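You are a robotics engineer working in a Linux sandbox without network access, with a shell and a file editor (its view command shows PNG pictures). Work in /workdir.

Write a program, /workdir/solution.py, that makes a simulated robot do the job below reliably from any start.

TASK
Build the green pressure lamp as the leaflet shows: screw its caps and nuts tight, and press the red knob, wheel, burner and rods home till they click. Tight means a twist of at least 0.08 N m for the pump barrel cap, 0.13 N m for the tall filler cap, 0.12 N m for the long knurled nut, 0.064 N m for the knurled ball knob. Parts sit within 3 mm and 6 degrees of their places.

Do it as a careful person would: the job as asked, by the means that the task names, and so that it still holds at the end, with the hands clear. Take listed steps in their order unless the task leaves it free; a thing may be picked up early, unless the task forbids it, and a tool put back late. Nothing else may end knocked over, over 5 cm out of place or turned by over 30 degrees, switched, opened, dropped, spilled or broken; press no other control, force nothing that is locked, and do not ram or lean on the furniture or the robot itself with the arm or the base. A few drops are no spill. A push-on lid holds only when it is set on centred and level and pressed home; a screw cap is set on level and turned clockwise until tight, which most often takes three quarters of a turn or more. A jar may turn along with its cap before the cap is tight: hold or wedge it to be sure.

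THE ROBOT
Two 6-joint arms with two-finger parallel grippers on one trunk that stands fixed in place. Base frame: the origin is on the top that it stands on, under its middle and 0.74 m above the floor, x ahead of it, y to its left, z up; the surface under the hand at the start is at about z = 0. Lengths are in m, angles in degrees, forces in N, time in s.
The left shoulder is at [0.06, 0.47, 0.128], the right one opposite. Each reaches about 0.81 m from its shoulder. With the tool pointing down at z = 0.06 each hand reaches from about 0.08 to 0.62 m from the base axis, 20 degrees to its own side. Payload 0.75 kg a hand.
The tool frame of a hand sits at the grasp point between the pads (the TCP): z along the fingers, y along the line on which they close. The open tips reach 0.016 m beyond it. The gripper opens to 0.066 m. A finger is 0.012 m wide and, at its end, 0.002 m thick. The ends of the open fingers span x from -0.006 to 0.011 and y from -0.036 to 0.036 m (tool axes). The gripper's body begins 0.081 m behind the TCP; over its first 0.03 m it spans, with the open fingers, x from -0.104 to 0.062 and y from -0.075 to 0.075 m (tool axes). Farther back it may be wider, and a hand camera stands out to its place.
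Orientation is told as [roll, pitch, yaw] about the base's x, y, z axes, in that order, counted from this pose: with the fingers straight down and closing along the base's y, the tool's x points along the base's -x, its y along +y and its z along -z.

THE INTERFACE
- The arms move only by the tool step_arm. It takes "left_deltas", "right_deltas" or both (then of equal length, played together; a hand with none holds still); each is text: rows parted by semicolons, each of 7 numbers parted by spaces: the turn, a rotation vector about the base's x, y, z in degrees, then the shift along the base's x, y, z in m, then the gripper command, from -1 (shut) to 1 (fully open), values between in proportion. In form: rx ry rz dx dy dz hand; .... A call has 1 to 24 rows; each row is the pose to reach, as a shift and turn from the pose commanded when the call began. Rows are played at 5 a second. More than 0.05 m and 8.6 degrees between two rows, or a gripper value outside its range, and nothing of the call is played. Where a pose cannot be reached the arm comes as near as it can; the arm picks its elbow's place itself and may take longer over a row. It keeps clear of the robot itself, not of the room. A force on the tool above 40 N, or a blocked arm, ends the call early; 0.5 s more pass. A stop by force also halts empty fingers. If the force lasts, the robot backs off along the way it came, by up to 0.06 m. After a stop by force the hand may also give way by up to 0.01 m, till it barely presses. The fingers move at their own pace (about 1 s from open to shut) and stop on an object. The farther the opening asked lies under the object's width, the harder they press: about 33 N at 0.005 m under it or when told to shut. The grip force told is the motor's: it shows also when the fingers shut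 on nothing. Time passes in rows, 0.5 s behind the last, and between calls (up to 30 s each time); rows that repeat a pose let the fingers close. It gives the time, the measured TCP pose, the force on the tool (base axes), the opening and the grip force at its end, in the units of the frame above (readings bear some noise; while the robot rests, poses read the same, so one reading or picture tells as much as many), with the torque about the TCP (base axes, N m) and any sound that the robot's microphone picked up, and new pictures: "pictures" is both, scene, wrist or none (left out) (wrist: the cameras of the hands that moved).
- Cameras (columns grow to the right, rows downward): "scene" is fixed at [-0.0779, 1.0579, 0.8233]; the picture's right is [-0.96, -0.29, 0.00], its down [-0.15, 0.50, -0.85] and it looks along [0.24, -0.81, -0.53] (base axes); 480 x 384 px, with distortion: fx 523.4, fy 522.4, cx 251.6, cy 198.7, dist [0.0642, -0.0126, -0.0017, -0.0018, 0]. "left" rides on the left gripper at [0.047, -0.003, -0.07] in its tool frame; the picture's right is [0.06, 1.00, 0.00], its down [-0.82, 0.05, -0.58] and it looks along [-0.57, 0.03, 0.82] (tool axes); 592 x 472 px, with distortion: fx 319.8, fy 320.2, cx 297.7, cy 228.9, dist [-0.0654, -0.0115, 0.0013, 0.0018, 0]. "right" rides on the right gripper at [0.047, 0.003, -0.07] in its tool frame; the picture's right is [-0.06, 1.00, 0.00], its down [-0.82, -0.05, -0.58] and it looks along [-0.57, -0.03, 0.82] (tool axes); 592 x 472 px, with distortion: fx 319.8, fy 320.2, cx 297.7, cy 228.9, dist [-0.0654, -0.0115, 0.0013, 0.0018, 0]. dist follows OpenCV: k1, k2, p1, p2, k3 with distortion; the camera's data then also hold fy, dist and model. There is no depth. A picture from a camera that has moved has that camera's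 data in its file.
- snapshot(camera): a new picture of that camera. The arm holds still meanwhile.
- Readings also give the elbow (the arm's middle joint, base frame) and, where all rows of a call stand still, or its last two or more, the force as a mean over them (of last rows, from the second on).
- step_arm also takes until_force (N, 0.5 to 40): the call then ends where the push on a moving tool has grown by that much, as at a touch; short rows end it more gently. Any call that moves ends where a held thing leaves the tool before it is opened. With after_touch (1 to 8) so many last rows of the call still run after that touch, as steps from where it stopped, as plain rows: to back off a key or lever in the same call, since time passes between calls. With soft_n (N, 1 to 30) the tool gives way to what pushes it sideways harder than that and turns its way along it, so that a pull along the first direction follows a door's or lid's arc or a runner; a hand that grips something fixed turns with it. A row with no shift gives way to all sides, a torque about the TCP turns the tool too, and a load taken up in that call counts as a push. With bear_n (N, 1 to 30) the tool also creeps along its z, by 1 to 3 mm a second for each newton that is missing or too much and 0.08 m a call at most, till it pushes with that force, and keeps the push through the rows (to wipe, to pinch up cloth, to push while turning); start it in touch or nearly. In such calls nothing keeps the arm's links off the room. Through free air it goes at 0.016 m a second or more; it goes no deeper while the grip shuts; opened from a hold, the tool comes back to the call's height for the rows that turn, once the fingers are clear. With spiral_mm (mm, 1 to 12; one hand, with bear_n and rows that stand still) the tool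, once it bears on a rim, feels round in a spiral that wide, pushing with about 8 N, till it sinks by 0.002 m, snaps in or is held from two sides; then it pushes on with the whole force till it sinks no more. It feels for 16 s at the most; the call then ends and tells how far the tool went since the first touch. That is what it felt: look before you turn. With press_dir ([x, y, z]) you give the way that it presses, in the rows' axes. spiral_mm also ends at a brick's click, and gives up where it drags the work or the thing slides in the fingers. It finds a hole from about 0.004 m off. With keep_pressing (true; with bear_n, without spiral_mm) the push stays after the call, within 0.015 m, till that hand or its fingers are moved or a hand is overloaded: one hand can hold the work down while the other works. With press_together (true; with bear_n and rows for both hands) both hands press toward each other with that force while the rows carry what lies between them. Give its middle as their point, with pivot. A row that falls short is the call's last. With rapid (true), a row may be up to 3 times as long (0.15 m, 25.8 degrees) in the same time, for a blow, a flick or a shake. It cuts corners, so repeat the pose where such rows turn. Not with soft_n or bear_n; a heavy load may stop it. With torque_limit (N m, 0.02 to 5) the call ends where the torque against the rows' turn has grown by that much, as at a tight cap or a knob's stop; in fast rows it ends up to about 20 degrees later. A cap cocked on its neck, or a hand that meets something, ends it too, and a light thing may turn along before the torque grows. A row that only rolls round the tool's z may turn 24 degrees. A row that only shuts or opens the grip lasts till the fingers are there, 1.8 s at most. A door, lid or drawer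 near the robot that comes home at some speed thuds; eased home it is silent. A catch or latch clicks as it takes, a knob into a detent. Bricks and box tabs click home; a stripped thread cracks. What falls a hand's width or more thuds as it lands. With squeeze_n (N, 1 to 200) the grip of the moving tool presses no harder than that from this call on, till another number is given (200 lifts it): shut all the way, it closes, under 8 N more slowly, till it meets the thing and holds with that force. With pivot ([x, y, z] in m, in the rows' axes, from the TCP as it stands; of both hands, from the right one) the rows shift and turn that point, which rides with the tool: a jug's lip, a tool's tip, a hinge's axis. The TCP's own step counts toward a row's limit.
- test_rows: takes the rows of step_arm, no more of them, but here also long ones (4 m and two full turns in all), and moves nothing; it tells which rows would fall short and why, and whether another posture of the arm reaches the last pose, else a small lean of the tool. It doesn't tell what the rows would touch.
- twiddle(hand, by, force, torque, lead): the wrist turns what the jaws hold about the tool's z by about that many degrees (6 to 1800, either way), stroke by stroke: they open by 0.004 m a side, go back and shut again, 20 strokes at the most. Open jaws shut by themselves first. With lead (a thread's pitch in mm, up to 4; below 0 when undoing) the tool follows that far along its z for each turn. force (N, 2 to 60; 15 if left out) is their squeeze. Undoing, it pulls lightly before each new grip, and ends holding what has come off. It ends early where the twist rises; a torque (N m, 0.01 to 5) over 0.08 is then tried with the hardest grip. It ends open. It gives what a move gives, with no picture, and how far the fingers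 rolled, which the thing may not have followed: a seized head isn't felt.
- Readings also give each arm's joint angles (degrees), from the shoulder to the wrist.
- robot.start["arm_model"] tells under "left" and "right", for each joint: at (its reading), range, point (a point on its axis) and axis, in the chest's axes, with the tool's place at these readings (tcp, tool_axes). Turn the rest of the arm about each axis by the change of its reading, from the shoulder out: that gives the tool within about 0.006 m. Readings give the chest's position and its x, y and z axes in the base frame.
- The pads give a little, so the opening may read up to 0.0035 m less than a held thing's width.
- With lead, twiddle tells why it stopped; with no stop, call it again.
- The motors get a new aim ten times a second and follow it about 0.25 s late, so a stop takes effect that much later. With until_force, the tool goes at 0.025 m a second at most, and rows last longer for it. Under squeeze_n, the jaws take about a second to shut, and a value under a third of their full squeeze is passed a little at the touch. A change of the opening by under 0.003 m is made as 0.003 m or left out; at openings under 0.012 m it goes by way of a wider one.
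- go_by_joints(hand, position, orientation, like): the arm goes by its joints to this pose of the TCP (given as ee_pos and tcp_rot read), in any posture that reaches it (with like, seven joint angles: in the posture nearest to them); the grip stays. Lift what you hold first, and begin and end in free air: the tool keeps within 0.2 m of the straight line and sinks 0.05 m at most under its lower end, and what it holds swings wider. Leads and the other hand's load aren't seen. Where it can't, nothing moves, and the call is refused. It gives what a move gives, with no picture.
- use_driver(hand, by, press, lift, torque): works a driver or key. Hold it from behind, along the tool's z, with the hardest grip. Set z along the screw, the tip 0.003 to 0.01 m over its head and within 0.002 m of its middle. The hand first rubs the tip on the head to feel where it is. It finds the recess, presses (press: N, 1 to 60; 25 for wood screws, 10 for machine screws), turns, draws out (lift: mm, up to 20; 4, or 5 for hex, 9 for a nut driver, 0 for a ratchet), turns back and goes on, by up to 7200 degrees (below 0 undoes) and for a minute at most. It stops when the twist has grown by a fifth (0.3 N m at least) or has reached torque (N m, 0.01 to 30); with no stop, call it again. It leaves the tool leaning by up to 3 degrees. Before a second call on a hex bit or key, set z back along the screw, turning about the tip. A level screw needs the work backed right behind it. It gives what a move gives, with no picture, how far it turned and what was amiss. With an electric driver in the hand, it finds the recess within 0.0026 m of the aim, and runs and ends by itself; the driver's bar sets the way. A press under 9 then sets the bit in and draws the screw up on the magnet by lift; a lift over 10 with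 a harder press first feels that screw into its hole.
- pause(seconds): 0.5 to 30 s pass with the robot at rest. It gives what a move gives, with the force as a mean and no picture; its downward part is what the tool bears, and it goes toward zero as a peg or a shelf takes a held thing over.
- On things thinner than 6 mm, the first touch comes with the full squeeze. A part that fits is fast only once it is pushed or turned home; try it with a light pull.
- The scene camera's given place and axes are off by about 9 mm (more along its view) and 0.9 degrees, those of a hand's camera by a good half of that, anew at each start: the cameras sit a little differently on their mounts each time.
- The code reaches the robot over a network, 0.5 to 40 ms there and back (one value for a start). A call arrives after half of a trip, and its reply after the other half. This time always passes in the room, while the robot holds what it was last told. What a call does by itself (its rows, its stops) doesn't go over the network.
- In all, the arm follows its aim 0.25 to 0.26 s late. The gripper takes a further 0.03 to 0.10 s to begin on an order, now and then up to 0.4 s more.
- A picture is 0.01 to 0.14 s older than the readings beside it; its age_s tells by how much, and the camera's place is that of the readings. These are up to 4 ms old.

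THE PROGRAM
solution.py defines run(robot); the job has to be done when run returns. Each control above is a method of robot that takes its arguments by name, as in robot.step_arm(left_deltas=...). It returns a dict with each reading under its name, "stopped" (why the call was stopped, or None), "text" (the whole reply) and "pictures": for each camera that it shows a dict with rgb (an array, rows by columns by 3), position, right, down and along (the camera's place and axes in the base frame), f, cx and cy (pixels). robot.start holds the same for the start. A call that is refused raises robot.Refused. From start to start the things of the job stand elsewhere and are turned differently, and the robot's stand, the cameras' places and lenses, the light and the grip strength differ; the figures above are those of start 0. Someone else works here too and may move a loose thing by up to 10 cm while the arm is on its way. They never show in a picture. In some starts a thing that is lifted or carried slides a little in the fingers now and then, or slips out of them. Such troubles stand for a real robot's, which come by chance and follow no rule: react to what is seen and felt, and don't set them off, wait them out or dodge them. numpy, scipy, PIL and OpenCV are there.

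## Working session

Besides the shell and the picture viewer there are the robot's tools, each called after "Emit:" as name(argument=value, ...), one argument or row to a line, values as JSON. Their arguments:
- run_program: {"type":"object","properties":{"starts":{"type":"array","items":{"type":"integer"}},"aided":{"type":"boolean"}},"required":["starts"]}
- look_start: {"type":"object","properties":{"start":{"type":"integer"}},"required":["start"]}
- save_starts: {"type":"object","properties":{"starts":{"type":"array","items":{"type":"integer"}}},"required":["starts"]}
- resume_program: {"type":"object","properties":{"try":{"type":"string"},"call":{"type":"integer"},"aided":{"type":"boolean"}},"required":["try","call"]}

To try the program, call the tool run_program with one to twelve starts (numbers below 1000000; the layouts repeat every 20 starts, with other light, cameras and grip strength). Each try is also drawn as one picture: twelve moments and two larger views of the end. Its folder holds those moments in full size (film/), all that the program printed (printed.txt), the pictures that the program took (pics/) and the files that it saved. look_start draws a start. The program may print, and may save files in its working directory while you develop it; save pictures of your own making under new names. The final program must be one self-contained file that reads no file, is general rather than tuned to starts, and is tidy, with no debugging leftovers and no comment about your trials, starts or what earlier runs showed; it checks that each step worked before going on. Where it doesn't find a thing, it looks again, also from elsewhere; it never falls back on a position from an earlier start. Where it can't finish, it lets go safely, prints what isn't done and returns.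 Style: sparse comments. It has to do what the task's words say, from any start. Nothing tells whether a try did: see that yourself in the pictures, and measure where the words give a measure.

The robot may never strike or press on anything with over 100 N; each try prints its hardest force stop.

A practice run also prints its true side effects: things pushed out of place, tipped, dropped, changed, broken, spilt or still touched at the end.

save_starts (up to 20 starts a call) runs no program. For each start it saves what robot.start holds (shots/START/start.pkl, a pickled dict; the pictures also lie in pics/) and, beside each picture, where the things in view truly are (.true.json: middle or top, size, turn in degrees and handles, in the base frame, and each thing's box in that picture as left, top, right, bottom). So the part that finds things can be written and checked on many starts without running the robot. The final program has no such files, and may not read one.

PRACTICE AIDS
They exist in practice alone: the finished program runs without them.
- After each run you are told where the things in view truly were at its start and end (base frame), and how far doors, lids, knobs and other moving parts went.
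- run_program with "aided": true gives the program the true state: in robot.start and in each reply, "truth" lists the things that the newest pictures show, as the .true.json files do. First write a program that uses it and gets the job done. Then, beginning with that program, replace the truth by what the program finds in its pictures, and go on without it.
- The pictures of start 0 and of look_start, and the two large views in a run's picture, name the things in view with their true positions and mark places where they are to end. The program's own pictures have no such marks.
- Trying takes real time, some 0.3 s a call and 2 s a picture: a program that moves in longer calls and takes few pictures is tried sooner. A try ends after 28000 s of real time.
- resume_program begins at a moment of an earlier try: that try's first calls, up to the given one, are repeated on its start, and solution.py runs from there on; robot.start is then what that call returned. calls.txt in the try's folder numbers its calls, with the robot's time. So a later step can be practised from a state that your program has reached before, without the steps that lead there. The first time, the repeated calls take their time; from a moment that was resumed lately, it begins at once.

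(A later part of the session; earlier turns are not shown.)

```bash
cd /workdir/dev; cat p3_view.py p4_arm.py
```

```text
# ---------------------------------------------------------------- pictures

class Thing:
    """A rigid body. Its pose is kept in the frame of what carries it: the board, a part or a hand."""

    def __init__(self, name, shapes, local=None, parent=None):
        self.name, self.shapes, self.parent, self.slot = name, shapes, parent, None
        self.local, self.firm = np.eye(4) if local is None else local, True
        self.middles = np.array([s.middle for s in shapes])
        self.sizes = np.array([s.size for s in shapes])
        self.cloud = np.vstack([s.cloud(5 * MM) for s in shapes])
        self.middle = (self.cloud.min(0) + self.cloud.max(0)) / 2 * Z
        self.outline = self.cloud[np.unique(np.round(self.cloud / (9 * MM)), axis=0, return_index=True)[1]]

    @property
    def T(self):
        return self.local if self.parent is None else self.parent.T @ self.local

    def at(self, T):
        """A copy that stands free at the pose T."""
        twin = copy.copy(self)
        twin.local, twin.parent, twin.slot = T, None, None
        return twin

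    def state(self):
        return self.local

    def correct(self, state, d):
        self.local = nudge(state, d)

    def sway(self, n):
        """How the thing moves in the board's frame as the filter's n numbers change."""
        A = np.zeros((6, n)) if self.parent is None else self.parent.sway(n)
        if self.slot is not None:
            A[:, self.slot] = carry(np.eye(4) if self.parent is None else self.parent.T) @ lever(self.local[:3, 3])
        return A


def cast(things, eye, rays, through=(GLASS,)):
    """Distance, stuff and owner of what each ray meets first."""
    depth, stuff, owner = np.full(len(rays), np.inf), np.full(len(rays), GREY), np.full(len(rays), -1)
    for i, thing in enumerate(things):
        T = thing.T
        o, d = apply(inv(T), eye), rays @ T[:3, :3]
        to = thing.middles - o
        along = to @ d.T
        near = ((to * to).sum(1) - thing.sizes ** 2)[:, None] < along * np.maximum(along, 0)
        for shape, mask in zip(thing.shapes, near):
            k = np.flatnonzero(mask)
            if len(k) and shape.stuff[0] not in through:
                t, m = shape.hit(o, d[k])
                front = t < depth[k]
                depth[k[front]], stuff[k[front]], owner[k[front]] = t[front], m[front], i
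    return depth, stuff, owner


def ramp(value, no, yes):
    return np.clip((value - no) * (2 / (yes - no)) - 1, -1, 1)


def evidence(stuff, tone):
    """From -1 to 1, how well tones (light, red and blue, against those of the board) suit the stuff."""
    light, red, blue = np.moveaxis(tone, -1, 0)
    if stuff == GREEN:
        return ramp(red, -0.25, -0.42)
    if stuff == BRASS:
        shine = np.minimum.reduce([ramp(light, 0, 0.2), ramp(red, -0.03, -0.09), ramp(blue + 1.2 * red, 0.1, -0.15)])
        return np.minimum(np.maximum(ramp(blue, -0.1, -0.27), shine), ramp(red, -0.75, -0.5))
    if stuff == RED:
        return ramp(red, 0.3, 0.55)
    if stuff in (DARK, FINGER):
        return np.minimum.reduce([ramp(light, -0.45, -0.75), ramp(blue, 0.03, 0.18), ramp(np.abs(red), 0.5, 0.35)])
    if stuff == WHITE:
        return np.minimum(ramp(light, -0.3, 0), ramp(blue, 0.1, 0.27))
    if stuff == MATT:
        return np.minimum(ramp(light, -1.1, -0.8), ramp(blue, 0.08, 0.24))
    if stuff == HOLE:
        return ramp(light, -0.7, -1.3)
    return np.zeros_like(light)


class View:
    """One picture. Points in it are given in ideal pixels: undistorted, from the optical axis."""

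    def __init__(self, picture, T, wood):
        self.T = T
        self.f, self.fy = picture['f'], picture.get('fy', picture['f'])
        self.centre = picture['cx'], picture['cy']
        self.dist = np.array(picture.get('dist', np.zeros(5)), float).tolist()
        self.rgb = cv2.GaussianBlur(np.asarray(picture['rgb'], np.float32), (0, 0), 0.6)
        self.wood = np.zeros(3, np.float32)
        tones = self.tones(self.rgb[::4, ::4]).reshape(-1, 3)
        tones = tones[(np.abs(tones - wood) < (0.5, 0.12, 0.13)).all(1)]
        self.wood = np.float32(wood) if len(tones) < 500 else np.median(tones, 0)

    def tones(self, rgb):
        return np.log(rgb + 6) @ np.float32([[1 / 3, 1, 0], [1 / 3, -1, -1], [1 / 3, 0, 1]]) - self.wood

    def pixels(self, uv):
        x, y = (np.asarray(uv[..., k] / self.f, np.float32).clip(-1.3, 1.3) for k in (0, 1))
        k1, k2, p1, p2, k3 = self.dist
        s = x * x + y * y
        radial = 1 + s * (k1 + s * (k2 + s * k3))
        return (self.centre[0] + self.f * (x * radial + 2 * p1 * x * y + p2 * (s + 2 * x * x)),
                self.centre[1] + self.fy * (y * radial + 2 * p2 * x * y + p1 * (s + 2 * y * y)))

    def sample(self, image, uv):
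        return cv2.remap(image, *self.pixels(uv), cv2.INTER_LINEAR, borderMode=cv2.BORDER_REPLICATE)

    def within(self, uv, margin=4):
        u, v = self.pixels(uv)
        h, w = self.rgb.shape[:2]
        return (u > margin) & (u < w - 1 - margin) & (v > margin) & (v < h - 1 - margin)

    def project(self, P):
        c = (P - self.T[:3, 3]) @ self.T[:3, :3]
        return self.f * c[..., :2] / np.maximum(c[..., 2:], 1e-4)

    def rays(self, uv):
        return unit(np.c_[uv, np.full(len(uv), self.f)]) @ self.T[:3, :3].T

    def slopes(self, P):
        """How the pixels of the points change as the points move: (n, 2, 3)."""
        c = (P - self.T[:3, 3]) @ self.T[:3, :3]
        J = np.zeros((len(P), 2, 3))
        J[:, 0, 0] = J[:, 1, 1] = 1
        J[:, :, 2] = -c[:, :2] / c[:, 2:]
        return self.f / c[:, 2, None, None] * J @ self.T[:3, :3].T


class Edges:
    """The points of the things' edges that a view should show, with the stuff on their two sides."""

    def __init__(self, view, things, scene, step=5.0, whole=False):
        eye = view.T[:3, 3]
        P, ways, owner, kind = [np.zeros((0, 3))], [np.zeros((0, 3))], [[]], [[]]
        self.source = []
        for i, thing in enumerate(things):
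            T = thing.T
            local, to = apply(inv(T), eye), apply(T, thing.middles) - eye
            far = norm(to, axis=1)
            for shape, d, ahead in zip(thing.shapes, far, to @ view.T[:3, 2]):
                if whole or ahead + shape.size > 0.6 * (d - shape.size):
                    tags, way = shape.edges(local, step * max(d, 0.06) / view.f)
                    self.source.append((thing, shape, tags))
                    P.append(apply(T, shape.points(tags)))
                    ways.append(way @ T[:3, :3].T)
                    owner.append(np.full(len(tags), i))
                    kind.append(np.full(len(tags), shape.stuff[0]))
        P, ways, owner, kind = np.vstack(P), np.vstack(ways), np.concatenate(owner), np.concatenate(kind)
        k = np.flatnonzero((whole | view.within(view.project(P))) & ((P - eye) @ view.T[:3, 2] > 0.02))
        k = k[cast(scene, eye, unit(P[k] - eye))[0] > norm(P[k] - eye, axis=1) - 0.8 * MM]
        uv, tangent = view.project(P[k]), unit(np.einsum('nij,nj->ni', view.slopes(P[k]), ways[k]))
        normal = tangent[:, ::-1] * [1, -1]
        depth, stuff, _ = (v.reshape(2, -1) for v in cast(scene, eye, view.rays(np.r_[uv - 1.6 * normal, uv + 1.6 * normal])))
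        keep = ((stuff == FINGER).any(0) == (kind[k] == FINGER)) & ~np.isin(stuff, (FINGER, DARK, BODY)).all(0)
        self.index = k[keep]
        self.P, self.owner = P[self.index], owner[self.index].astype(int)
        self.uv, self.normal, self.stuff = uv[keep], normal[keep], stuff[:, keep]
        self.push = np.einsum('ni,nij->nj', self.normal, view.slopes(self.P))


OPPONENT = np.array([[0.33, 0.34, 0.33], [1.1, -1.1, 0], [0.5, 0.5, -1.0]], np.float32)


def crossings(view, edges, reach, count=3):
    """Offsets along the normals at which the picture has edges, and how well each suits."""
    s = np.arange(-reach - 2, reach + 3.0)
    rgb = view.sample(view.rgb, edges.uv[:, None] + s[:, None] * edges.normal[:, None])
    line, tones = rgb @ OPPONENT.T, view.tones(rgb)
    step = norm(line[:, 2:] - line[:, :-2], axis=2)
    a, b, c = step[:, :-2], step[:, 1:-1], step[:, 2:]
    contrast = b / (line[:, :-4, 0] + line[:, 4:, 0] + 80)
    merit = ((b >= a) & (b > c)) * contrast ** 2 / (contrast ** 2 + 0.06 ** 2)
    for stuff in set(edges.stuff.ravel()) & {GREEN, BRASS, RED, DARK, FINGER, MATT}:
        for own, other, near, far in ((0, 1, np.s_[:-4], np.s_[4:]), (1, 0, np.s_[4:], np.s_[:-4])):
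            k = np.flatnonzero(edges.stuff[own] == stuff)
            suits = evidence(stuff, tones[k])
            alone = np.isin(edges.stuff[other, k], (GREY, WOOD))[:, None]
            merit[k] *= (1 + 0.75 * np.minimum(suits[:, near], 0)) * (1 - 0.5 * alone * np.maximum(suits[:, far], 0))
    offset = s[2:-2] + 0.5 * (a - c) / np.minimum(a - 2 * b + c, -1e-6)
    best = np.argsort(-merit * (1 - 0.5 * np.abs(s[2:-2]) / reach), 1)[:, :count]
    merit = np.take_along_axis(merit, best, 1)
    return np.where(merit > 0, np.take_along_axis(offset, best, 1), 0), merit


# ---------------------------------------------------------------- arms (in axes at the shoulder)

UPPER, KINK, FORE, TOOL = np.hypot(0.0595, 0.3), np.arctan2(0.0595, 0.3), 0.3, 0.1998
LIMITS = np.array([(-74, -45, 28, -140, 20, -166), (74, 66, 168, 140, 121, 166)]) * DEG
OPEN = 0.066


def spins(axis, a):
    K = np.cross(np.eye(3), axis)
    return np.eye(3) + np.sin(a)[..., None, None] * K + (1 - np.cos(a))[..., None, None] * (K @ K)


def frames(t, R):
    T = np.zeros(np.broadcast_shapes(t.shape[:-1], R.shape[:-2]) + (4, 4))
    T[..., :3, :3], T[..., :3, 3], T[..., 3, 3] = R, t, 1
    return T


def chain(Q):
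    """The tool's poses at the joint angles Q, with the joints' points and axes."""
    R, p, points, axes = np.eye(3), np.zeros(Q.shape[:-1] + (3,)), [], []
    links = [(0, 0, 0), (0.0595, 0, 0.3), (0, 0, FORE), (0, 0, 0), (0, 0, 0), (0, 0, TOOL)]
    for j, (axis, link) in enumerate(zip((Z, Y, Y, Z, Y, Z), links)):
        R = R @ spins(axis, Q[..., j])
        points.append(p)
        axes.append(R @ axis)
        p = p + R @ link
    return frames(p, R), np.stack(points, -2), np.stack(axes, -2)


def jacobian(q):
    T, points, axes = chain(q)
    return T, np.c_[np.cross(axes, T[:3, 3] - points), axes].T


def angles(T):
    """The joint angles for tool poses, elbow up and wrist bent down; NaN out of reach."""
    w = T[..., :3, 3] - TOOL * T[..., :3, 2]
    far, slope = norm(w, axis=-1), np.arctan2(np.hypot(w[..., 0], w[..., 1]), w[..., 2])
    with np.errstate(invalid='ignore'):
        upper = slope - np.arccos((UPPER ** 2 + far ** 2 - FORE ** 2) / (2 * UPPER * far)) - KINK
        fore = slope + np.arccos((FORE ** 2 + far ** 2 - UPPER ** 2) / (2 * FORE * far))
    waist = np.arctan2(w[..., 1], w[..., 0])
    M = spins(Y, -fore) @ spins(Z, -waist) @ T[..., :3, :3]
    return np.stack([waist, upper, fore - upper, np.arctan2(M[..., 1, 2], M[..., 0, 2]),
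                     np.arccos(M[..., 2, 2].clip(-1, 1)), np.arctan2(M[..., 2, 1], -M[..., 2, 0])], -1)


def loads(Q):
    """The lever of the hand's weight about each joint."""
    T, points, axes = chain(Q)
    return -np.cross(axes, (T[..., :3, 3] - 0.11 * T[..., :3, 2])[..., None, :] - points)[..., 2]


def read_pose(position, rpy):
    return frame(position, Rotation.from_euler('xyz', rpy, degrees=True).as_matrix() @ np.diag([-1.0, 1, -1]))


class Arm:
    """One arm: its readings, what has been learnt of their errors, and its commands."""

    BASE, ZERO, SAG, MOUNT, DRIFT = (slice(k, k + 6) for k in range(0, 30, 6))
    WANDER = spread(0.35, 0.1)
    UNKNOWN = block_diag(spread([6, 3, 2], 0.4), np.diag([0.1, 0.8, 0.8, 3, 3, 3.5]) ** 2 * DEG ** 2,
                         np.diag([0.01, 0.6, 1.2, 2, 2, 0.01]) ** 2 * DEG ** 2, spread([6, 6, 9], 0.6), WANDER)

    def __init__(self, world, side, start):
        self.world, self.side, self.slot = world, side, None
        self.shoulder = np.array(start['arm_model'][side]['point'][1]) + np.round(start['chest position'], 3)
        self.signs = np.array([-1, 1, 1, -1, 1, -1]) if side == 'left' else np.ones(6)
        self.errors, self.wood = np.zeros(30), (4.78, 0.235, -0.415)
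        self.q = self.other = None
        self.hand, self.held, self.sure = 1.0, None, False
        self.slack = np.zeros(6)
        self.friction = np.array([(0, 0, 0.14, 0), (0, -2.7, 0.3, 1.8), (-0.35, 0, 0.5, 0),
                                  (0, -3, 0.13, 0), (-0.1, 0, 0.22, 0), (0, 0, 0.2, 0)]) * DEG
        self.doubt = np.array([np.diag([0.1, 0.3, 0.08, 0.3]), np.diag([0.3, 1, 0.3, 0.7]), np.diag([0.4, 0.5, 0.2, 0.3]),
                               *[np.diag([0.1, 1, 0.08, 0.3])] * 3]) ** 2 * DEG ** 2
        self.fingers = [Thing('finger', FINGERS[k], parent=self) for k in (-1, 1)]
        self.body, self.forearm = Thing('hand', HAND, parent=self), Thing('forearm', FOREARM)
        self.read(start)
        self.command = chain(self.q + self.lag(self.q)[0])[0]
        camera = start['pictures'][side]
        self.mount = inv(read_pose(start[side + '_ee_pos'], start[side + '_tcp_rot'])) @ frame(
            camera['position'], np.array([camera['right'], camera['down'], camera['along']]).T)
        self.mount[:3, :3] = rot(rotvec(self.mount[:3, :3]))

    def read(self, reply):
        q = np.array(reply[self.side + '_joint angles'])[[0, 1, 3, 4, 5, 6]] * self.signs * DEG
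        self.reading = shifted(read_pose(reply[self.side + '_ee_pos'], reply[self.side + '_tcp_rot']), -self.shoulder)
        T, J = jacobian(q)
        weight = np.r_[np.full(3, 1 / (0.07 * MM)), np.full(3, 1 / (0.04 * DEG))]
        J, e = J * weight[:, None], gap(self.reading, T) * weight
        q = q + np.linalg.solve(J.T @ J + np.eye(6) / (0.04 * DEG) ** 2, J.T @ e)
        self.travel = 0 if self.q is None else norm(q - self.q)
        self.q, self.opening = q, reply[self.side + '_opening']
        self.force, self.moment = (np.array(reply[self.side + key]) for key in ('_force', '_moment'))
        for thing, k in zip(self.fingers, (-1, 1)):
            thing.local = frame(k * Y * self.opening / 2)
        self.correct(self.errors, 0)

    def state(self):
        return self.errors

    def correct(self, state, d):
        self.errors = e = state + d
        self.base = nudge(frame(self.shoulder), e[self.BASE])
        self.load = loads(self.q)
        T, self.J = jacobian(self.q + e[self.ZERO] + e[self.SAG] * self.load)
        self.T = nudge(self.base @ T, e[self.DRIFT])

    def sway(self, n):
        A, L = np.zeros((6, n)), lever(self.T[:3, 3])
        J = L @ np.kron(np.eye(2), self.base[:3, :3]) @ self.J
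        A[:, self.slot] = np.c_[lever(self.base[:3, 3]), J, J * self.load, np.zeros((6, 6)), L]
        return A

    def camera(self):
        return self.T @ nudge(self.mount, self.errors[self.MOUNT])

    def camera_sway(self, n):
        A = self.sway(n)
        A[:, self.slot][:, self.MOUNT] = carry(self.T) @ lever(self.mount[:3, 3])
        return A

    def posed(self, Q):
        """The tool's true poses and the joints' points at the readings Q."""
        T, points, _ = chain(Q + self.errors[self.ZERO] + self.errors[self.SAG] * loads(Q))
        return self.base @ T, apply(self.base, points)

    def bulk(self, q, opening):
        """The fingers, hand and forearm at a posture, as things that hide others."""
        T, joints = self.posed(q)
        fingers = [thing.at(T @ frame(k * Y * opening / 2)) for thing, k in zip(self.fingers, (-1, 1))]
        return [*fingers, self.body.at(T), self.forearm.at(frame(joints[2], swing(Z, unit(joints[3] - joints[2]))))]

    def solve(self, T):
        """The readings at which the tool truly has the poses T."""
        drift = self.errors[self.DRIFT]
        Q = angles(inv(self.base) @ frames(T[..., :3, 3] - drift[:3], rot(-drift[3:]) @ T[..., :3, :3]))
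        Q = Q - self.errors[self.ZERO]
        return Q - self.errors[self.SAG] * loads(Q - self.errors[self.SAG] * loads(Q))

    def lag(self, Q):
        """How far the joints hang behind their command, and how far friction holds them either way."""
        g = loads(Q)
        a, b, c, d = self.friction.T
        return a + b * g, np.maximum(c + d * np.abs(g), 0.05 * DEG)

    def learn(self, ways):
        lead = np.nan_to_num(angles(self.command) - self.q)
        for j in np.flatnonzero(ways):
            h = np.array([1, self.load[j], ways[j], ways[j] * abs(self.load[j])])
            gain = self.doubt[j] @ h / (h @ self.doubt[j] @ h + (0.25 * DEG) ** 2)
            self.friction[j] += gain * np.clip(lead[j] - h @ self.friction[j], -0.7 * DEG, 0.7 * DEG)
            self.doubt[j] -= np.outer(gain, h @ self.doubt[j])

    def send(self, poses, **options):
        """Commands the poses, one a row or more. Returns whether the arm was let through."""
        poses = self.split(poses)
        for k in range(0, len(poses), 24):
            steps = [gap(T, self.command) for T in poses[k:k + 24]]
            rows = ['%.3f %.3f %.3f %.5f %.5f %.5f %.4f' % (*d[3:] / DEG, *d[:3], self.hand) for d in steps]
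            reply = self.world.call('step_arm', **{self.side + '_deltas': '; '.join(rows)}, **options)
            self.command = poses[k:k + 24][-1]
            if reply['stopped'] or 'out of reach' in reply['text']:
                self.command, self.sure, self.slack = self.reading, False, np.zeros(6)
                return False
        return True

    def grip(self, opening, **options):
        self.hand = 2 * np.clip(opening / OPEN, 0, 1) - 1
        self.send([self.command], **options)

    def follow(self, Q, stride=30 * MM, learn=False, pace=6.5 * DEG, **options):
        """Follows a joint path that begins where the arm is, leading each joint by its lag."""
        T = chain(Q)[0]
        turn = np.arccos(np.clip((np.einsum('nij,nij->n', T[1:, :3, :3], T[:-1, :3, :3]) - 1) / 2, -1, 1))
        cost = np.maximum(norm(np.diff(T[:, :3, 3], axis=0), axis=1) / stride, turn / pace)
        cost = np.r_[0, np.cumsum(np.maximum(cost, np.abs(np.diff(Q, axis=0)).max(1) / (9 * DEG)))]
        n = max(1, int(np.ceil(cost[-1])))
        marks = np.linspace(0, cost[-1], n + 1)
        if n > 2:
            marks = np.r_[0, marks[1] / 3, marks[1:-1], marks[-1] - marks[1] / 3, marks[-1]]
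        Q = np.array([np.interp(marks, cost, column) for column in Q.T]).T
        middle, play = self.lag(Q)
        slack, stuck, run, aims = self.slack.copy(), Q[0].copy(), np.zeros(6), []
        bias = np.nan_to_num(angles(self.command) - self.q - middle[0] - slack * play[0])
        for k in range(1, len(Q)):
            moved = np.abs(Q[k] - stuck) > 0.04 * DEG
            way = np.where(moved, np.sign(Q[k] - stuck), slack)
            run = np.where(way == slack, run, 0) + (Q[k] - stuck) * moved
            slack, stuck = way, np.where(moved, Q[k], stuck)
            aims.append(Q[k] + middle[k] + slack * play[k] + bias * np.exp(-(norm(Q[k] - Q[0]) / 0.25) ** 2))
        if not self.send(chain(np.array(aims))[0], **options):
            return False
        self.slack = slack
        if learn and self.sure and norm(Q[-1] - Q[0]) > 0.25:
            self.learn(np.where(np.abs(run) > 1.5 * DEG, slack, 0))
        return True

    def split(self, poses):
        """Puts in rows wherever a step would be too long."""
        out, last = [], self.command
        for T in poses:
            d = gap(T, last)
            n = int(max(norm(d[:3]) / 0.049, norm(d[3:]) / (8.5 * DEG))) + 1
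            out += [nudge(last, d * (k + 1) / n) for k in range(n)]
            last = T
        return out

    def anchor(self):
        """Makes the commanded pose known, by giving one outright."""
        q = self.q + self.lag(self.q)[0]
        T = shifted(chain(q)[0], self.shoulder)
        rpy = Rotation.from_matrix(T[:3, :3] @ np.diag([-1.0, 1, -1])).as_euler('xyz', degrees=True)
        try:
            self.world.call('go_by_joints', hand=self.side, position=T[:3, 3].tolist(), orientation=rpy.tolist(),
                            like=np.insert(q * self.signs / DEG, 2, 0).tolist())
        except self.world.robot.Refused:
            return
        self.command, self.slack, self.sure = chain(q)[0], np.zeros(6), True
```

```bash
cd /workdir/dev; cat p5_world.py p6_find.py
```

```text
# ---------------------------------------------------------------- the filter

RANDOM = np.random.default_rng(1)


def explore(J, offsets, merit, S, reach):
    """The pose change that best matches the edges, by rounds of ever finer random trials."""
    k = RANDOM.permutation(len(J))[:260]
    J, s, inverse = J[k], np.arange(-reach - 4, reach + 5), np.linalg.inv(S)
    trials = RANDOM.normal(size=(150 * reach, len(S))) @ np.linalg.cholesky(S).T
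    trials[0] = 0
    for width in np.geomspace(max(reach / 7, 1.5), 1.0, 3 + reach // 8):
        table = (merit[k, None] * np.exp(-0.5 * ((s[:, None] - offsets[k, None]) / width) ** 2)).max(2)
        table[:, [0, -1]] = table.mean(1, keepdims=True) / 2
        table = np.log(1 + table / (table.mean(1, keepdims=True) + 0.1))
        at = np.clip(trials @ J.T + reach + 4.5, 0, len(s) - 1).astype(int)
        score = table[np.arange(len(k)), at].sum(1) * min(0.5, 50 / len(k))
        score -= 0.5 * (trials @ inverse * trials).sum(1)
        best = trials[np.argsort(-score)[:40]]
        scatter = np.linalg.cholesky(np.linalg.inv(4 * inverse + J.T @ J / len(k) / (0.6 * width) ** 2))
        trials = np.r_[best, np.repeat(best, 20, 0) + RANDOM.normal(size=(800, len(S))) @ scatter.T]
    return best[0]


def match(J, offsets, merit, S, z0, d):
    """Draws the change d to the nearest edges; z0 is how far the prior's middle lies behind."""
    for sigma in np.geomspace(1.4, 0.6, 7):
        w = merit * np.exp(-0.5 * ((offsets - (J @ d)[:, None]) / sigma) ** 2)
        w = w / (w.sum(1, keepdims=True) + 0.15)
        H = (J.T * w.sum(1)) @ J / (2 * sigma) ** 2
        pull = np.linalg.solve(np.eye(len(S)) + H @ S, J.T @ (w * offsets).sum(1) / (2 * sigma) ** 2 + H @ z0)
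        d = S @ pull - z0
    return d, pull, H, w.sum(1)


class World:
    """Both arms' errors and all parts' poses, in one Kalman filter that is fed with edges."""

    def __init__(self, robot):
        self.robot, self.members, self.P, self.sounds = robot, [], np.zeros((0, 0)), []
        self.troubles, self.last_seen = (Trouble, robot.Refused, np.linalg.LinAlgError), {}
        self.arms = [Arm(self, side, robot.start) for side in ('left', 'right')]
        self.left, self.right = self.arms
        self.left.other, self.right.other = self.right, self.left
        for arm in self.arms:
            arm.correct(arm.errors, np.r_[-0.335, 0.055, np.zeros(28)])
            self.enrol(arm, arm.UNKNOWN)
        self.loosen(50, 1.5)
        self.board = Thing('board', SHAPES['board'])
        self.kit = {name: Thing(name, SHAPES[name.rstrip(' 1234')]) for name in ('tank', *PARTS)}
        self.things = {'board': self.board}

    def call(self, control, **arguments):
        reply = self.listen(getattr(self.robot, control)(**arguments))
        for arm in self.arms:
            arm.read(reply)
            keep, k = np.exp(-arm.travel / 0.6), np.arange(len(self.P))[arm.slot][arm.DRIFT]
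            self.P[k] *= keep
            self.P[:, k] *= keep
            self.P[np.ix_(k, k)] += (1 - keep ** 2) * arm.WANDER
            arm.correct(np.r_[arm.errors[:-6], keep * arm.errors[-6:]], 0)
        return reply

    def listen(self, reply):
        self.sounds += [line for line in reply['text'].splitlines() if line.startswith('heard')]
        return reply

    def clicked(self):
        return any(word in sound for sound in self.sounds for word in ('snap', 'click'))

    def enrol(self, member, cov):
        member.slot = slice(len(self.P), len(self.P) + len(cov))
        self.members.append(member)
        self.P = block_diag(self.P, cov)

    def loosen(self, shift, turn):
        """Allows for the board having slid."""
        A = np.zeros((len(self.P), 6))
        for arm in self.arms:
            A[arm.slot][arm.BASE] = lever(-arm.base[:3, 3])
        self.P += A @ spread([shift, shift, 0], [0, 0, turn]) @ A.T

    def put(self, name, local, cov, parent=None):
        """Enters a part afresh."""
        thing = self.things[name] = self.kit[name]
        if thing.slot is None:
            self.enrol(thing, cov)
        thing.local, thing.parent = local, parent
        self.P[thing.slot], self.P[:, thing.slot] = 0, 0
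        self.P[thing.slot, thing.slot] = cov
        return thing

    def lose(self, thing):
        self.last_seen[thing.name] = self.things.pop(thing.name).T

    def blur(self, thing, cov):
        self.P[thing.slot, thing.slot] += cov

    def jostle(self, shift):
        """Allows for the tank having turned and slid between its cleats, and the board with it."""
        self.blur(self.things['tank'], spread([shift, shift, 0], [0, 0, shift]))
        self.loosen(0.3 * shift, 0.05 * shift)

    def save(self):
        return self.P.copy(), [member.state() for member in self.members]

    def load(self, saved):
        self.P = saved[0].copy()
        for member, state in zip(self.members, saved[1]):
            member.correct(state, np.zeros(len(self.P))[member.slot])

    def scene(self, eye):
        return [*self.things.values(), *self.left.fingers, *self.right.fingers, *eye.other.bulk(eye.other.q, 0)[2:]]

    def snap(self, arm):
        reply = self.listen(self.robot.snapshot(camera=arm.side))
        arm.view = view = View(reply['pictures'][arm.side], arm.camera(), arm.wood)
        view.arm, view.placed, arm.wood = arm, True, view.wood
        return view

    def register(self, view, things=None, need=0.43):
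        """Fits the picture to what stands firm, with growing allowance for errors."""
        things = things or [t for t in self.things.values() if t.firm]
        before = self.save()
        for doubt in (0, 0.1, 0.2, 0.4, 0.4, 0.7):
            self.P[view.arm.slot, view.arm.slot] += doubt ** 2 * view.arm.UNKNOWN
            self.loosen(20 * doubt, 2 * doubt)
            self.jostle(10 * doubt)
            bar = need + 0.1 * doubt if doubt else 0.85 * need
            if self.fit([view], things, bar) > bar:
                return True
            self.load(before)
        return False

    def fit(self, views, things, need=0.0, floor=spread(0.1, 0.1)):
        """Fits the things' edges to the pictures. Returns the share that matched; under need, nothing changes."""
        n, before = len(self.P), self.save()
        dx, share = np.zeros(n), 0.0
        for turn in range(4):
            blocks, A, seen = [], [], []
            for view in views:
                view.T, eye = view.arm.camera(), view.arm.camera_sway(n)
                edges = Edges(view, things, self.scene(view.arm), 6.0 if len(things) > 2 else 4.0)
                seen += [(view, edges)] * (len(edges.P) > 0)
                for i in np.unique(edges.owner):
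                    P, g = edges.P[edges.owner == i], edges.push[edges.owner == i]
                    blocks.append(np.c_[g, np.cross(P - P.mean(0), g)])
                    A.append(lever(-P.mean(0)) @ (things[i].sway(n) - eye))
            if sum(len(block) for block in blocks) < 12:
                share = 0.0
                break
            J, A = block_diag(*blocks), np.vstack(A)
            S, z0 = A @ self.P @ A.T + np.kron(np.eye(len(blocks)), floor), A @ dx
            if turn == 0:
                doubt = np.percentile(np.sqrt(((J @ S) * J).sum(1)), 90)
            reach = int(np.clip(2.5 * doubt + 2.5, 3, 45))
            offsets, merit = (np.vstack(v) for v in zip(*[crossings(*pair, reach, 3 if reach < 10 else 6) for pair in seen]))
            d = np.zeros(len(S))
            if doubt > 1.3:
                near = np.linalg.inv(np.linalg.inv(S) + (turn > 0) * J.T @ J / len(J) / (0.5 * doubt) ** 2)
                d = explore(J, offsets, merit, near, reach)
            d, pull, H, hits = match(J, offsets, merit, S, z0, d)
            dx, share = self.P @ A.T @ pull, hits.mean()
            for member, state in zip(self.members, before[1]):
                member.correct(state, dx[member.slot])
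            doubt = min(doubt, np.percentile(np.abs(J @ d), 90)) / 4
            if doubt < 0.5:
                break
        if share <= need:
            self.load(before)
        else:
            K = self.P @ A.T
            self.P = self.P - K @ np.linalg.solve(np.eye(len(S)) + H @ S, H @ K.T)
            self.P = (self.P + self.P.T) / 2
        for view in views:
            view.T, other = view.arm.camera(), view.arm.other
            view.hands = view.arm.bulk(view.arm.q, view.arm.opening)[:2] + other.bulk(other.q, other.opening)
        self.count = [len(edges.P) for _, edges in seen]  #D
        return share


# ---------------------------------------------------------------- finding things

class Chart:
    """A picture made ready for searching: undistorted maps of edges by direction, of colours and of what is hidden."""

    HALF = np.array([330, 264])
    COARSE = 4

    def __init__(self, view, known):
        self.view = view
        grid = np.stack(np.meshgrid(*[np.arange(-h, h, dtype=np.float32) for h in self.HALF]), -1)
        rgb = view.sample(view.rgb, grid)
        coarse = grid[2::self.COARSE, 2::self.COARSE]
        depth, stuff, _ = (v.reshape(coarse.shape[:2]) for v in cast(known + view.hands, view.T[:3, 3], view.rays(coarse.reshape(-1, 2))))
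        blind = cv2.dilate((np.isin(stuff, (FINGER, BODY)) | ~view.within(coarse)).astype(np.uint8), np.ones((3, 3)))
        self.depth = np.pad(np.where(blind, 0, depth)[1:-1, 1:-1], 1)
        tones = rgb @ OPPONENT.T
        gx, gy = (cv2.Sobel(tones, -1, *d) / 4 for d in ((1, 0), (0, 1)))
        xx, xy, yy = (gx * gx).sum(2), (gx * gy).sum(2), (gy * gy).sum(2)
        power = (xx + yy) / (2 * cv2.blur(tones[..., 0], (5, 5)) + 80) ** 2
        strength, angle = power / (power + 0.06 ** 2), np.arctan2(2 * xy, xx - yy)
        self.edges = []
        for a in np.arange(8) * np.pi / 4:
            edge = cv2.dilate(strength * np.maximum(np.cos(angle - np.float32(a)), 0) ** 2, np.ones((3, 3)))
            self.edges.append((100 * (cv2.blur(edge, (3, 3)) - 0.5 * cv2.blur(edge, (21, 21)))).astype(np.int8))
        self.edges = np.array(self.edges)
        tones = view.tones(cv2.blur(rgb, (3, 3)))
        self.colours = np.array([(100 * evidence(stuff, tones)).astype(np.int8) for stuff in range(ANY + 1)])

    def at(self, uv):
        u, v = (np.clip(uv[..., k] + self.HALF[k] + 0.5, 0, 2 * self.HALF[k] - 1).astype(np.int32) for k in (0, 1))
        return v, u

    def tint(self, stuff, P):
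        """The evidence for the stuff at the points, 0 where they cannot be seen."""
        v, u = self.at(self.view.project(P))
        seen = self.depth[v // self.COARSE, u // self.COARSE] > norm(P - self.view.T[:3, 3], axis=-1) - 12 * MM
        return self.colours[stuff, v, u] * seen / 100

    def scores(self, thing, shifts, step=6.0, inset=2.5):
        """For each shift of the thing: the sums of edge and of colour evidence, and the number of points seen."""
        view = self.view
        edges = Edges(view, [thing], [thing], step, whole=True)
        P = edges.P.astype(np.float32) + shifts[:, None].astype(np.float32)
        uv = view.project(P)
        v, u = self.at(uv)
        seen = self.depth[v // self.COARSE, u // self.COARSE] > norm(P - view.T[:3, 3], axis=2) - 12 * MM
        way = np.round(np.arctan2(*edges.normal.T[::-1]) / (np.pi / 8)).astype(int) % 8
        colour = 0
        for side, stuff, other in zip((-inset, inset), edges.stuff, edges.stuff[::-1]):
            there = self.at(uv + side * edges.normal)
            colour = colour + np.where(stuff == GREY, -0.5 * np.maximum(self.colours[(other, *there)], 0),
                                       self.colours[(stuff, *there)])
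        return np.array([(self.edges[way, v, u] * seen).sum(1) / 100, (colour * seen).sum(1) / 100, seen.sum(1)])


def square(half, pitch):
    s = np.arange(-half, half + pitch / 2, pitch) * MM
    return np.array([(x, y, 0) for x in s for y in s])


def lock(world, view, half):
    """Finds the tank within half millimetres of where it is thought to be, and the board from there."""
    tank, arm = world.things['tank'], view.arm
    chart, shifts = Chart(view, []), square(half, 4)
    _, colour, seen = chart.scores(tank, shifts, 14.0, 7.0)
    shift = shifts[np.argmax(colour / (seen + 60))]
    middle = tank.T[:3, 3] + 0.06 * Z
    g = view.slopes((middle + shift)[None])[0]
    H = np.c_[g, np.cross(middle + shift, g)] @ -arm.camera_sway(len(world.P))
    gain = world.P @ H.T @ np.linalg.inv(H @ world.P @ H.T + 7 ** 2 * np.eye(2))
    dx = gain @ g @ shift
    for member in world.members:
        member.correct(member.state(), dx[member.slot])
    world.P = world.P - gain @ H @ world.P


def polish(thing, views, known, S):
    """Fits one part to several pictures; returns the share of its edges that matched, and their number."""
    start, hits = thing.local, np.zeros(0)
    for reach in (9, 4, 3):
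        seen = [(view, Edges(view, [thing], [thing, *known, *view.hands], 3.5)) for view in views]
        seen = [(view, edges) for view, edges in seen if len(edges.P)]
        if not seen:
            return 0.0, 0
        centre = apply(thing.T, thing.cloud.mean(0))
        J = np.vstack([np.c_[e.push, np.cross(e.P - centre, e.push)] for _, e in seen])
        offsets, merit = (np.vstack(v) for v in zip(*[crossings(view, e, reach) for view, e in seen]))
        L = lever(centre - thing.T[:3, 3])
        z0 = np.linalg.solve(L, gap(thing.local, start))
        d, _, _, hits = match(J, offsets, merit, S, z0, explore(J, offsets, merit, S, reach) if reach > 4 else np.zeros(6))
        thing.local = nudge(thing.local, L @ d)
    return hits.mean(), len(hits)


def attitudes(part, fallen):
    """The turns in which a part may stand, or lie."""
    if part.name == 'burner':
        return [rot(Z * yaw) @ rot(Y * 72 * DEG) @ rot(Z * roll * DEG) for yaw in np.arange(40) * 9 * DEG
                for roll in ((150, 180, 210, 0, 45, 90, 270, 315) if fallen else (150, 180, 210))]
    radius, height = np.ptp(part.cloud, axis=0)[1:] / (2, 1)
    n = int(np.clip(height / (0.8 * MM), 24, 60))
    lying = [rot(Z * yaw) @ rot(Y * 90 * DEG) for yaw in np.arange(n) * 2 * np.pi / n]
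    if not fallen:
        return lying[:n // 2] if part.name == 'nut' else [np.eye(3)]
    standing = [rot(Z * yaw * DEG) @ R for R in (np.eye(3), rot(X * np.pi))
                for yaw in (range(0, 360, 30) if len(part.shapes) > 1 else (0,))]
    return standing * int(height < 5 * radius) + lying * int(height > 0.85 * radius and part.name != 'hood')


def candidates(part, charts, known, zone, fallen, extra=()):
    """The poses in the zone (two corners) that best explain the pictures, as (share, number, pose)."""
    low, high = np.array(zone, float) * MM
    counts = np.ceil((high - low) / 0.11).astype(int)
    size, clutter = (high - low) / counts, cKDTree(np.vstack([apply(t.T, t.cloud) for t in known[1:]]))
    grid = np.array(list(itertools.product(*[np.arange(-s / 2, s / 2 + 2 * MM, 3 * MM) for s in size], [0.0])))
    stuff, rough = part.shapes[0].stuff[-2 if part.name == 'hood' else 2], []
    for tile in np.ndindex(*counts):
        centre = np.r_[low + (np.array(tile) + 0.5) * size, 0]
        level, sky = floor(centre + grid), centre + 30 * Z
        top = 30 - cast(known, sky, unit(grid - 30 * Z))[0]
        ground = np.r_[(grid + level[:, None] * Z)[top < 0.06], (grid + top[:, None] * Z)[(top > 0.06) & fallen]]
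        for R in attitudes(part, fallen):
            centre[2] = ((part.middle - part.cloud) @ R[2]).max()
            shifts = ground[clutter.query(centre + ground, distance_upper_bound=5 * MM)[0] > 5 * MM]
            if stuff in (BRASS, GREEN, RED, DARK):
                marks = (centre + shifts)[:, None] + min(4 * MM, centre[2] / 3) * np.array([X, -X, Y, -Y])
                shifts = shifts[sum(chart.tint(stuff, marks).mean(1) for chart in charts) > 0.3]
            if len(shifts):
                thing = part.at(frame(centre - R @ part.middle, R))
                edge, colour, seen = sum(chart.scores(thing, shifts) for chart in charts)
                score = (edge + 0.25 * colour) / (seen + 0.3 * seen.max() + 20)
                for _ in range(3):
                    k = score.argmax()
                    rough.append((score[k], centre + shifts[k], shifted(thing.local, shifts[k])))
                    score[norm(shifts - shifts[k], axis=1) < 15 * MM] = -9
    chosen = []
    for score, place, T in sorted(rough, key=lambda r: -r[0]):
        near = [other for at, other in chosen if norm(place - at) < 10 * MM]
        new = all(T[:3, 2] @ other[:3, 2] < 0.8 for other in near) and len(near) < 1 + 2 * fallen
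        if len(chosen) < 5 + 9 * fallen and score > 0 and new:
            chosen.append((place, T))
    loose = spread([3, 3, 2 + 2 * fallen], 10 if part.name == 'burner' else [3 + 3 * fallen, 3 + 3 * fallen, 8])
    ghosts = [part.at(T) for T in (*extra, *[T for _, T in chosen])]
    return [(*polish(ghost, [chart.view for chart in charts], known, loose), ghost.local) for ghost in ghosts]


def enough(name):
    """The share of a part's edges that has to match."""
    return 0.33 if name == 'burner' else 0.45


def find(world, zones, views, fallen=False, extra=()):
    """Enters the parts that the pictures show in their zones; the best match has first claim to a spot."""
    known, options = list(world.things.values()), []
    charts = [Chart(view, known) for view in views if view.placed]
    for name, zone in zones.items() if charts else ():
        middle = np.r_[np.mean(zone, 0) * MM, 0]
        near = sorted(charts, key=lambda chart: norm(chart.view.T[:3, 3] + 0.2 * chart.view.T[:3, 2] - middle))
        likely = [*extra, HOMES[name]] if name in HOMES else extra
        for share, count, T in candidates(world.kit[name], near[:4 if name in LARGE or fallen else 9], known, zone,
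                                          fallen, likely):
            options.append((share * count / (count + 6) - enough(name), name, T))
    say('  find', ' '.join('%s %.2f %s' % (name, merit, pose(T)) for merit, name, T in sorted(options, key=lambda o: -o[0])[:3]))  #D
    for merit, name, T in sorted(options, key=lambda option: -option[0]):
        others = cKDTree(np.vstack([apply(t.T, t.cloud) for t in world.things.values()][1:]))
        crowded = (others.query(apply(T, world.kit[name].outline))[0] < 3 * MM).mean() > (0.5 if fallen else 0.2)
        if merit > 0 and name not in world.things and not crowded:
            world.put(name, T, spread(1, 3))


def track(views, part, near, far):
    """Fits one part to pictures. It is taken to have moved far only where that explains them clearly better.
    Returns whether it was seen."""
    world, need = views[0].arm.world, enough(part.name)
    before = world.save()
    best, most = before, max(need - 0.15, 0.26)
    for cov, handicap in ((near, 0.0), (0.2 * far, 0.08), (far, 0.13)):
        world.load(before)
        world.blur(part, cov)
        share = world.fit(views, [part]) - handicap
        if share > most:
            best, most = world.save(), share
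        if most > need + 0.15:
            break
    world.load(best)
    return best is not before
```

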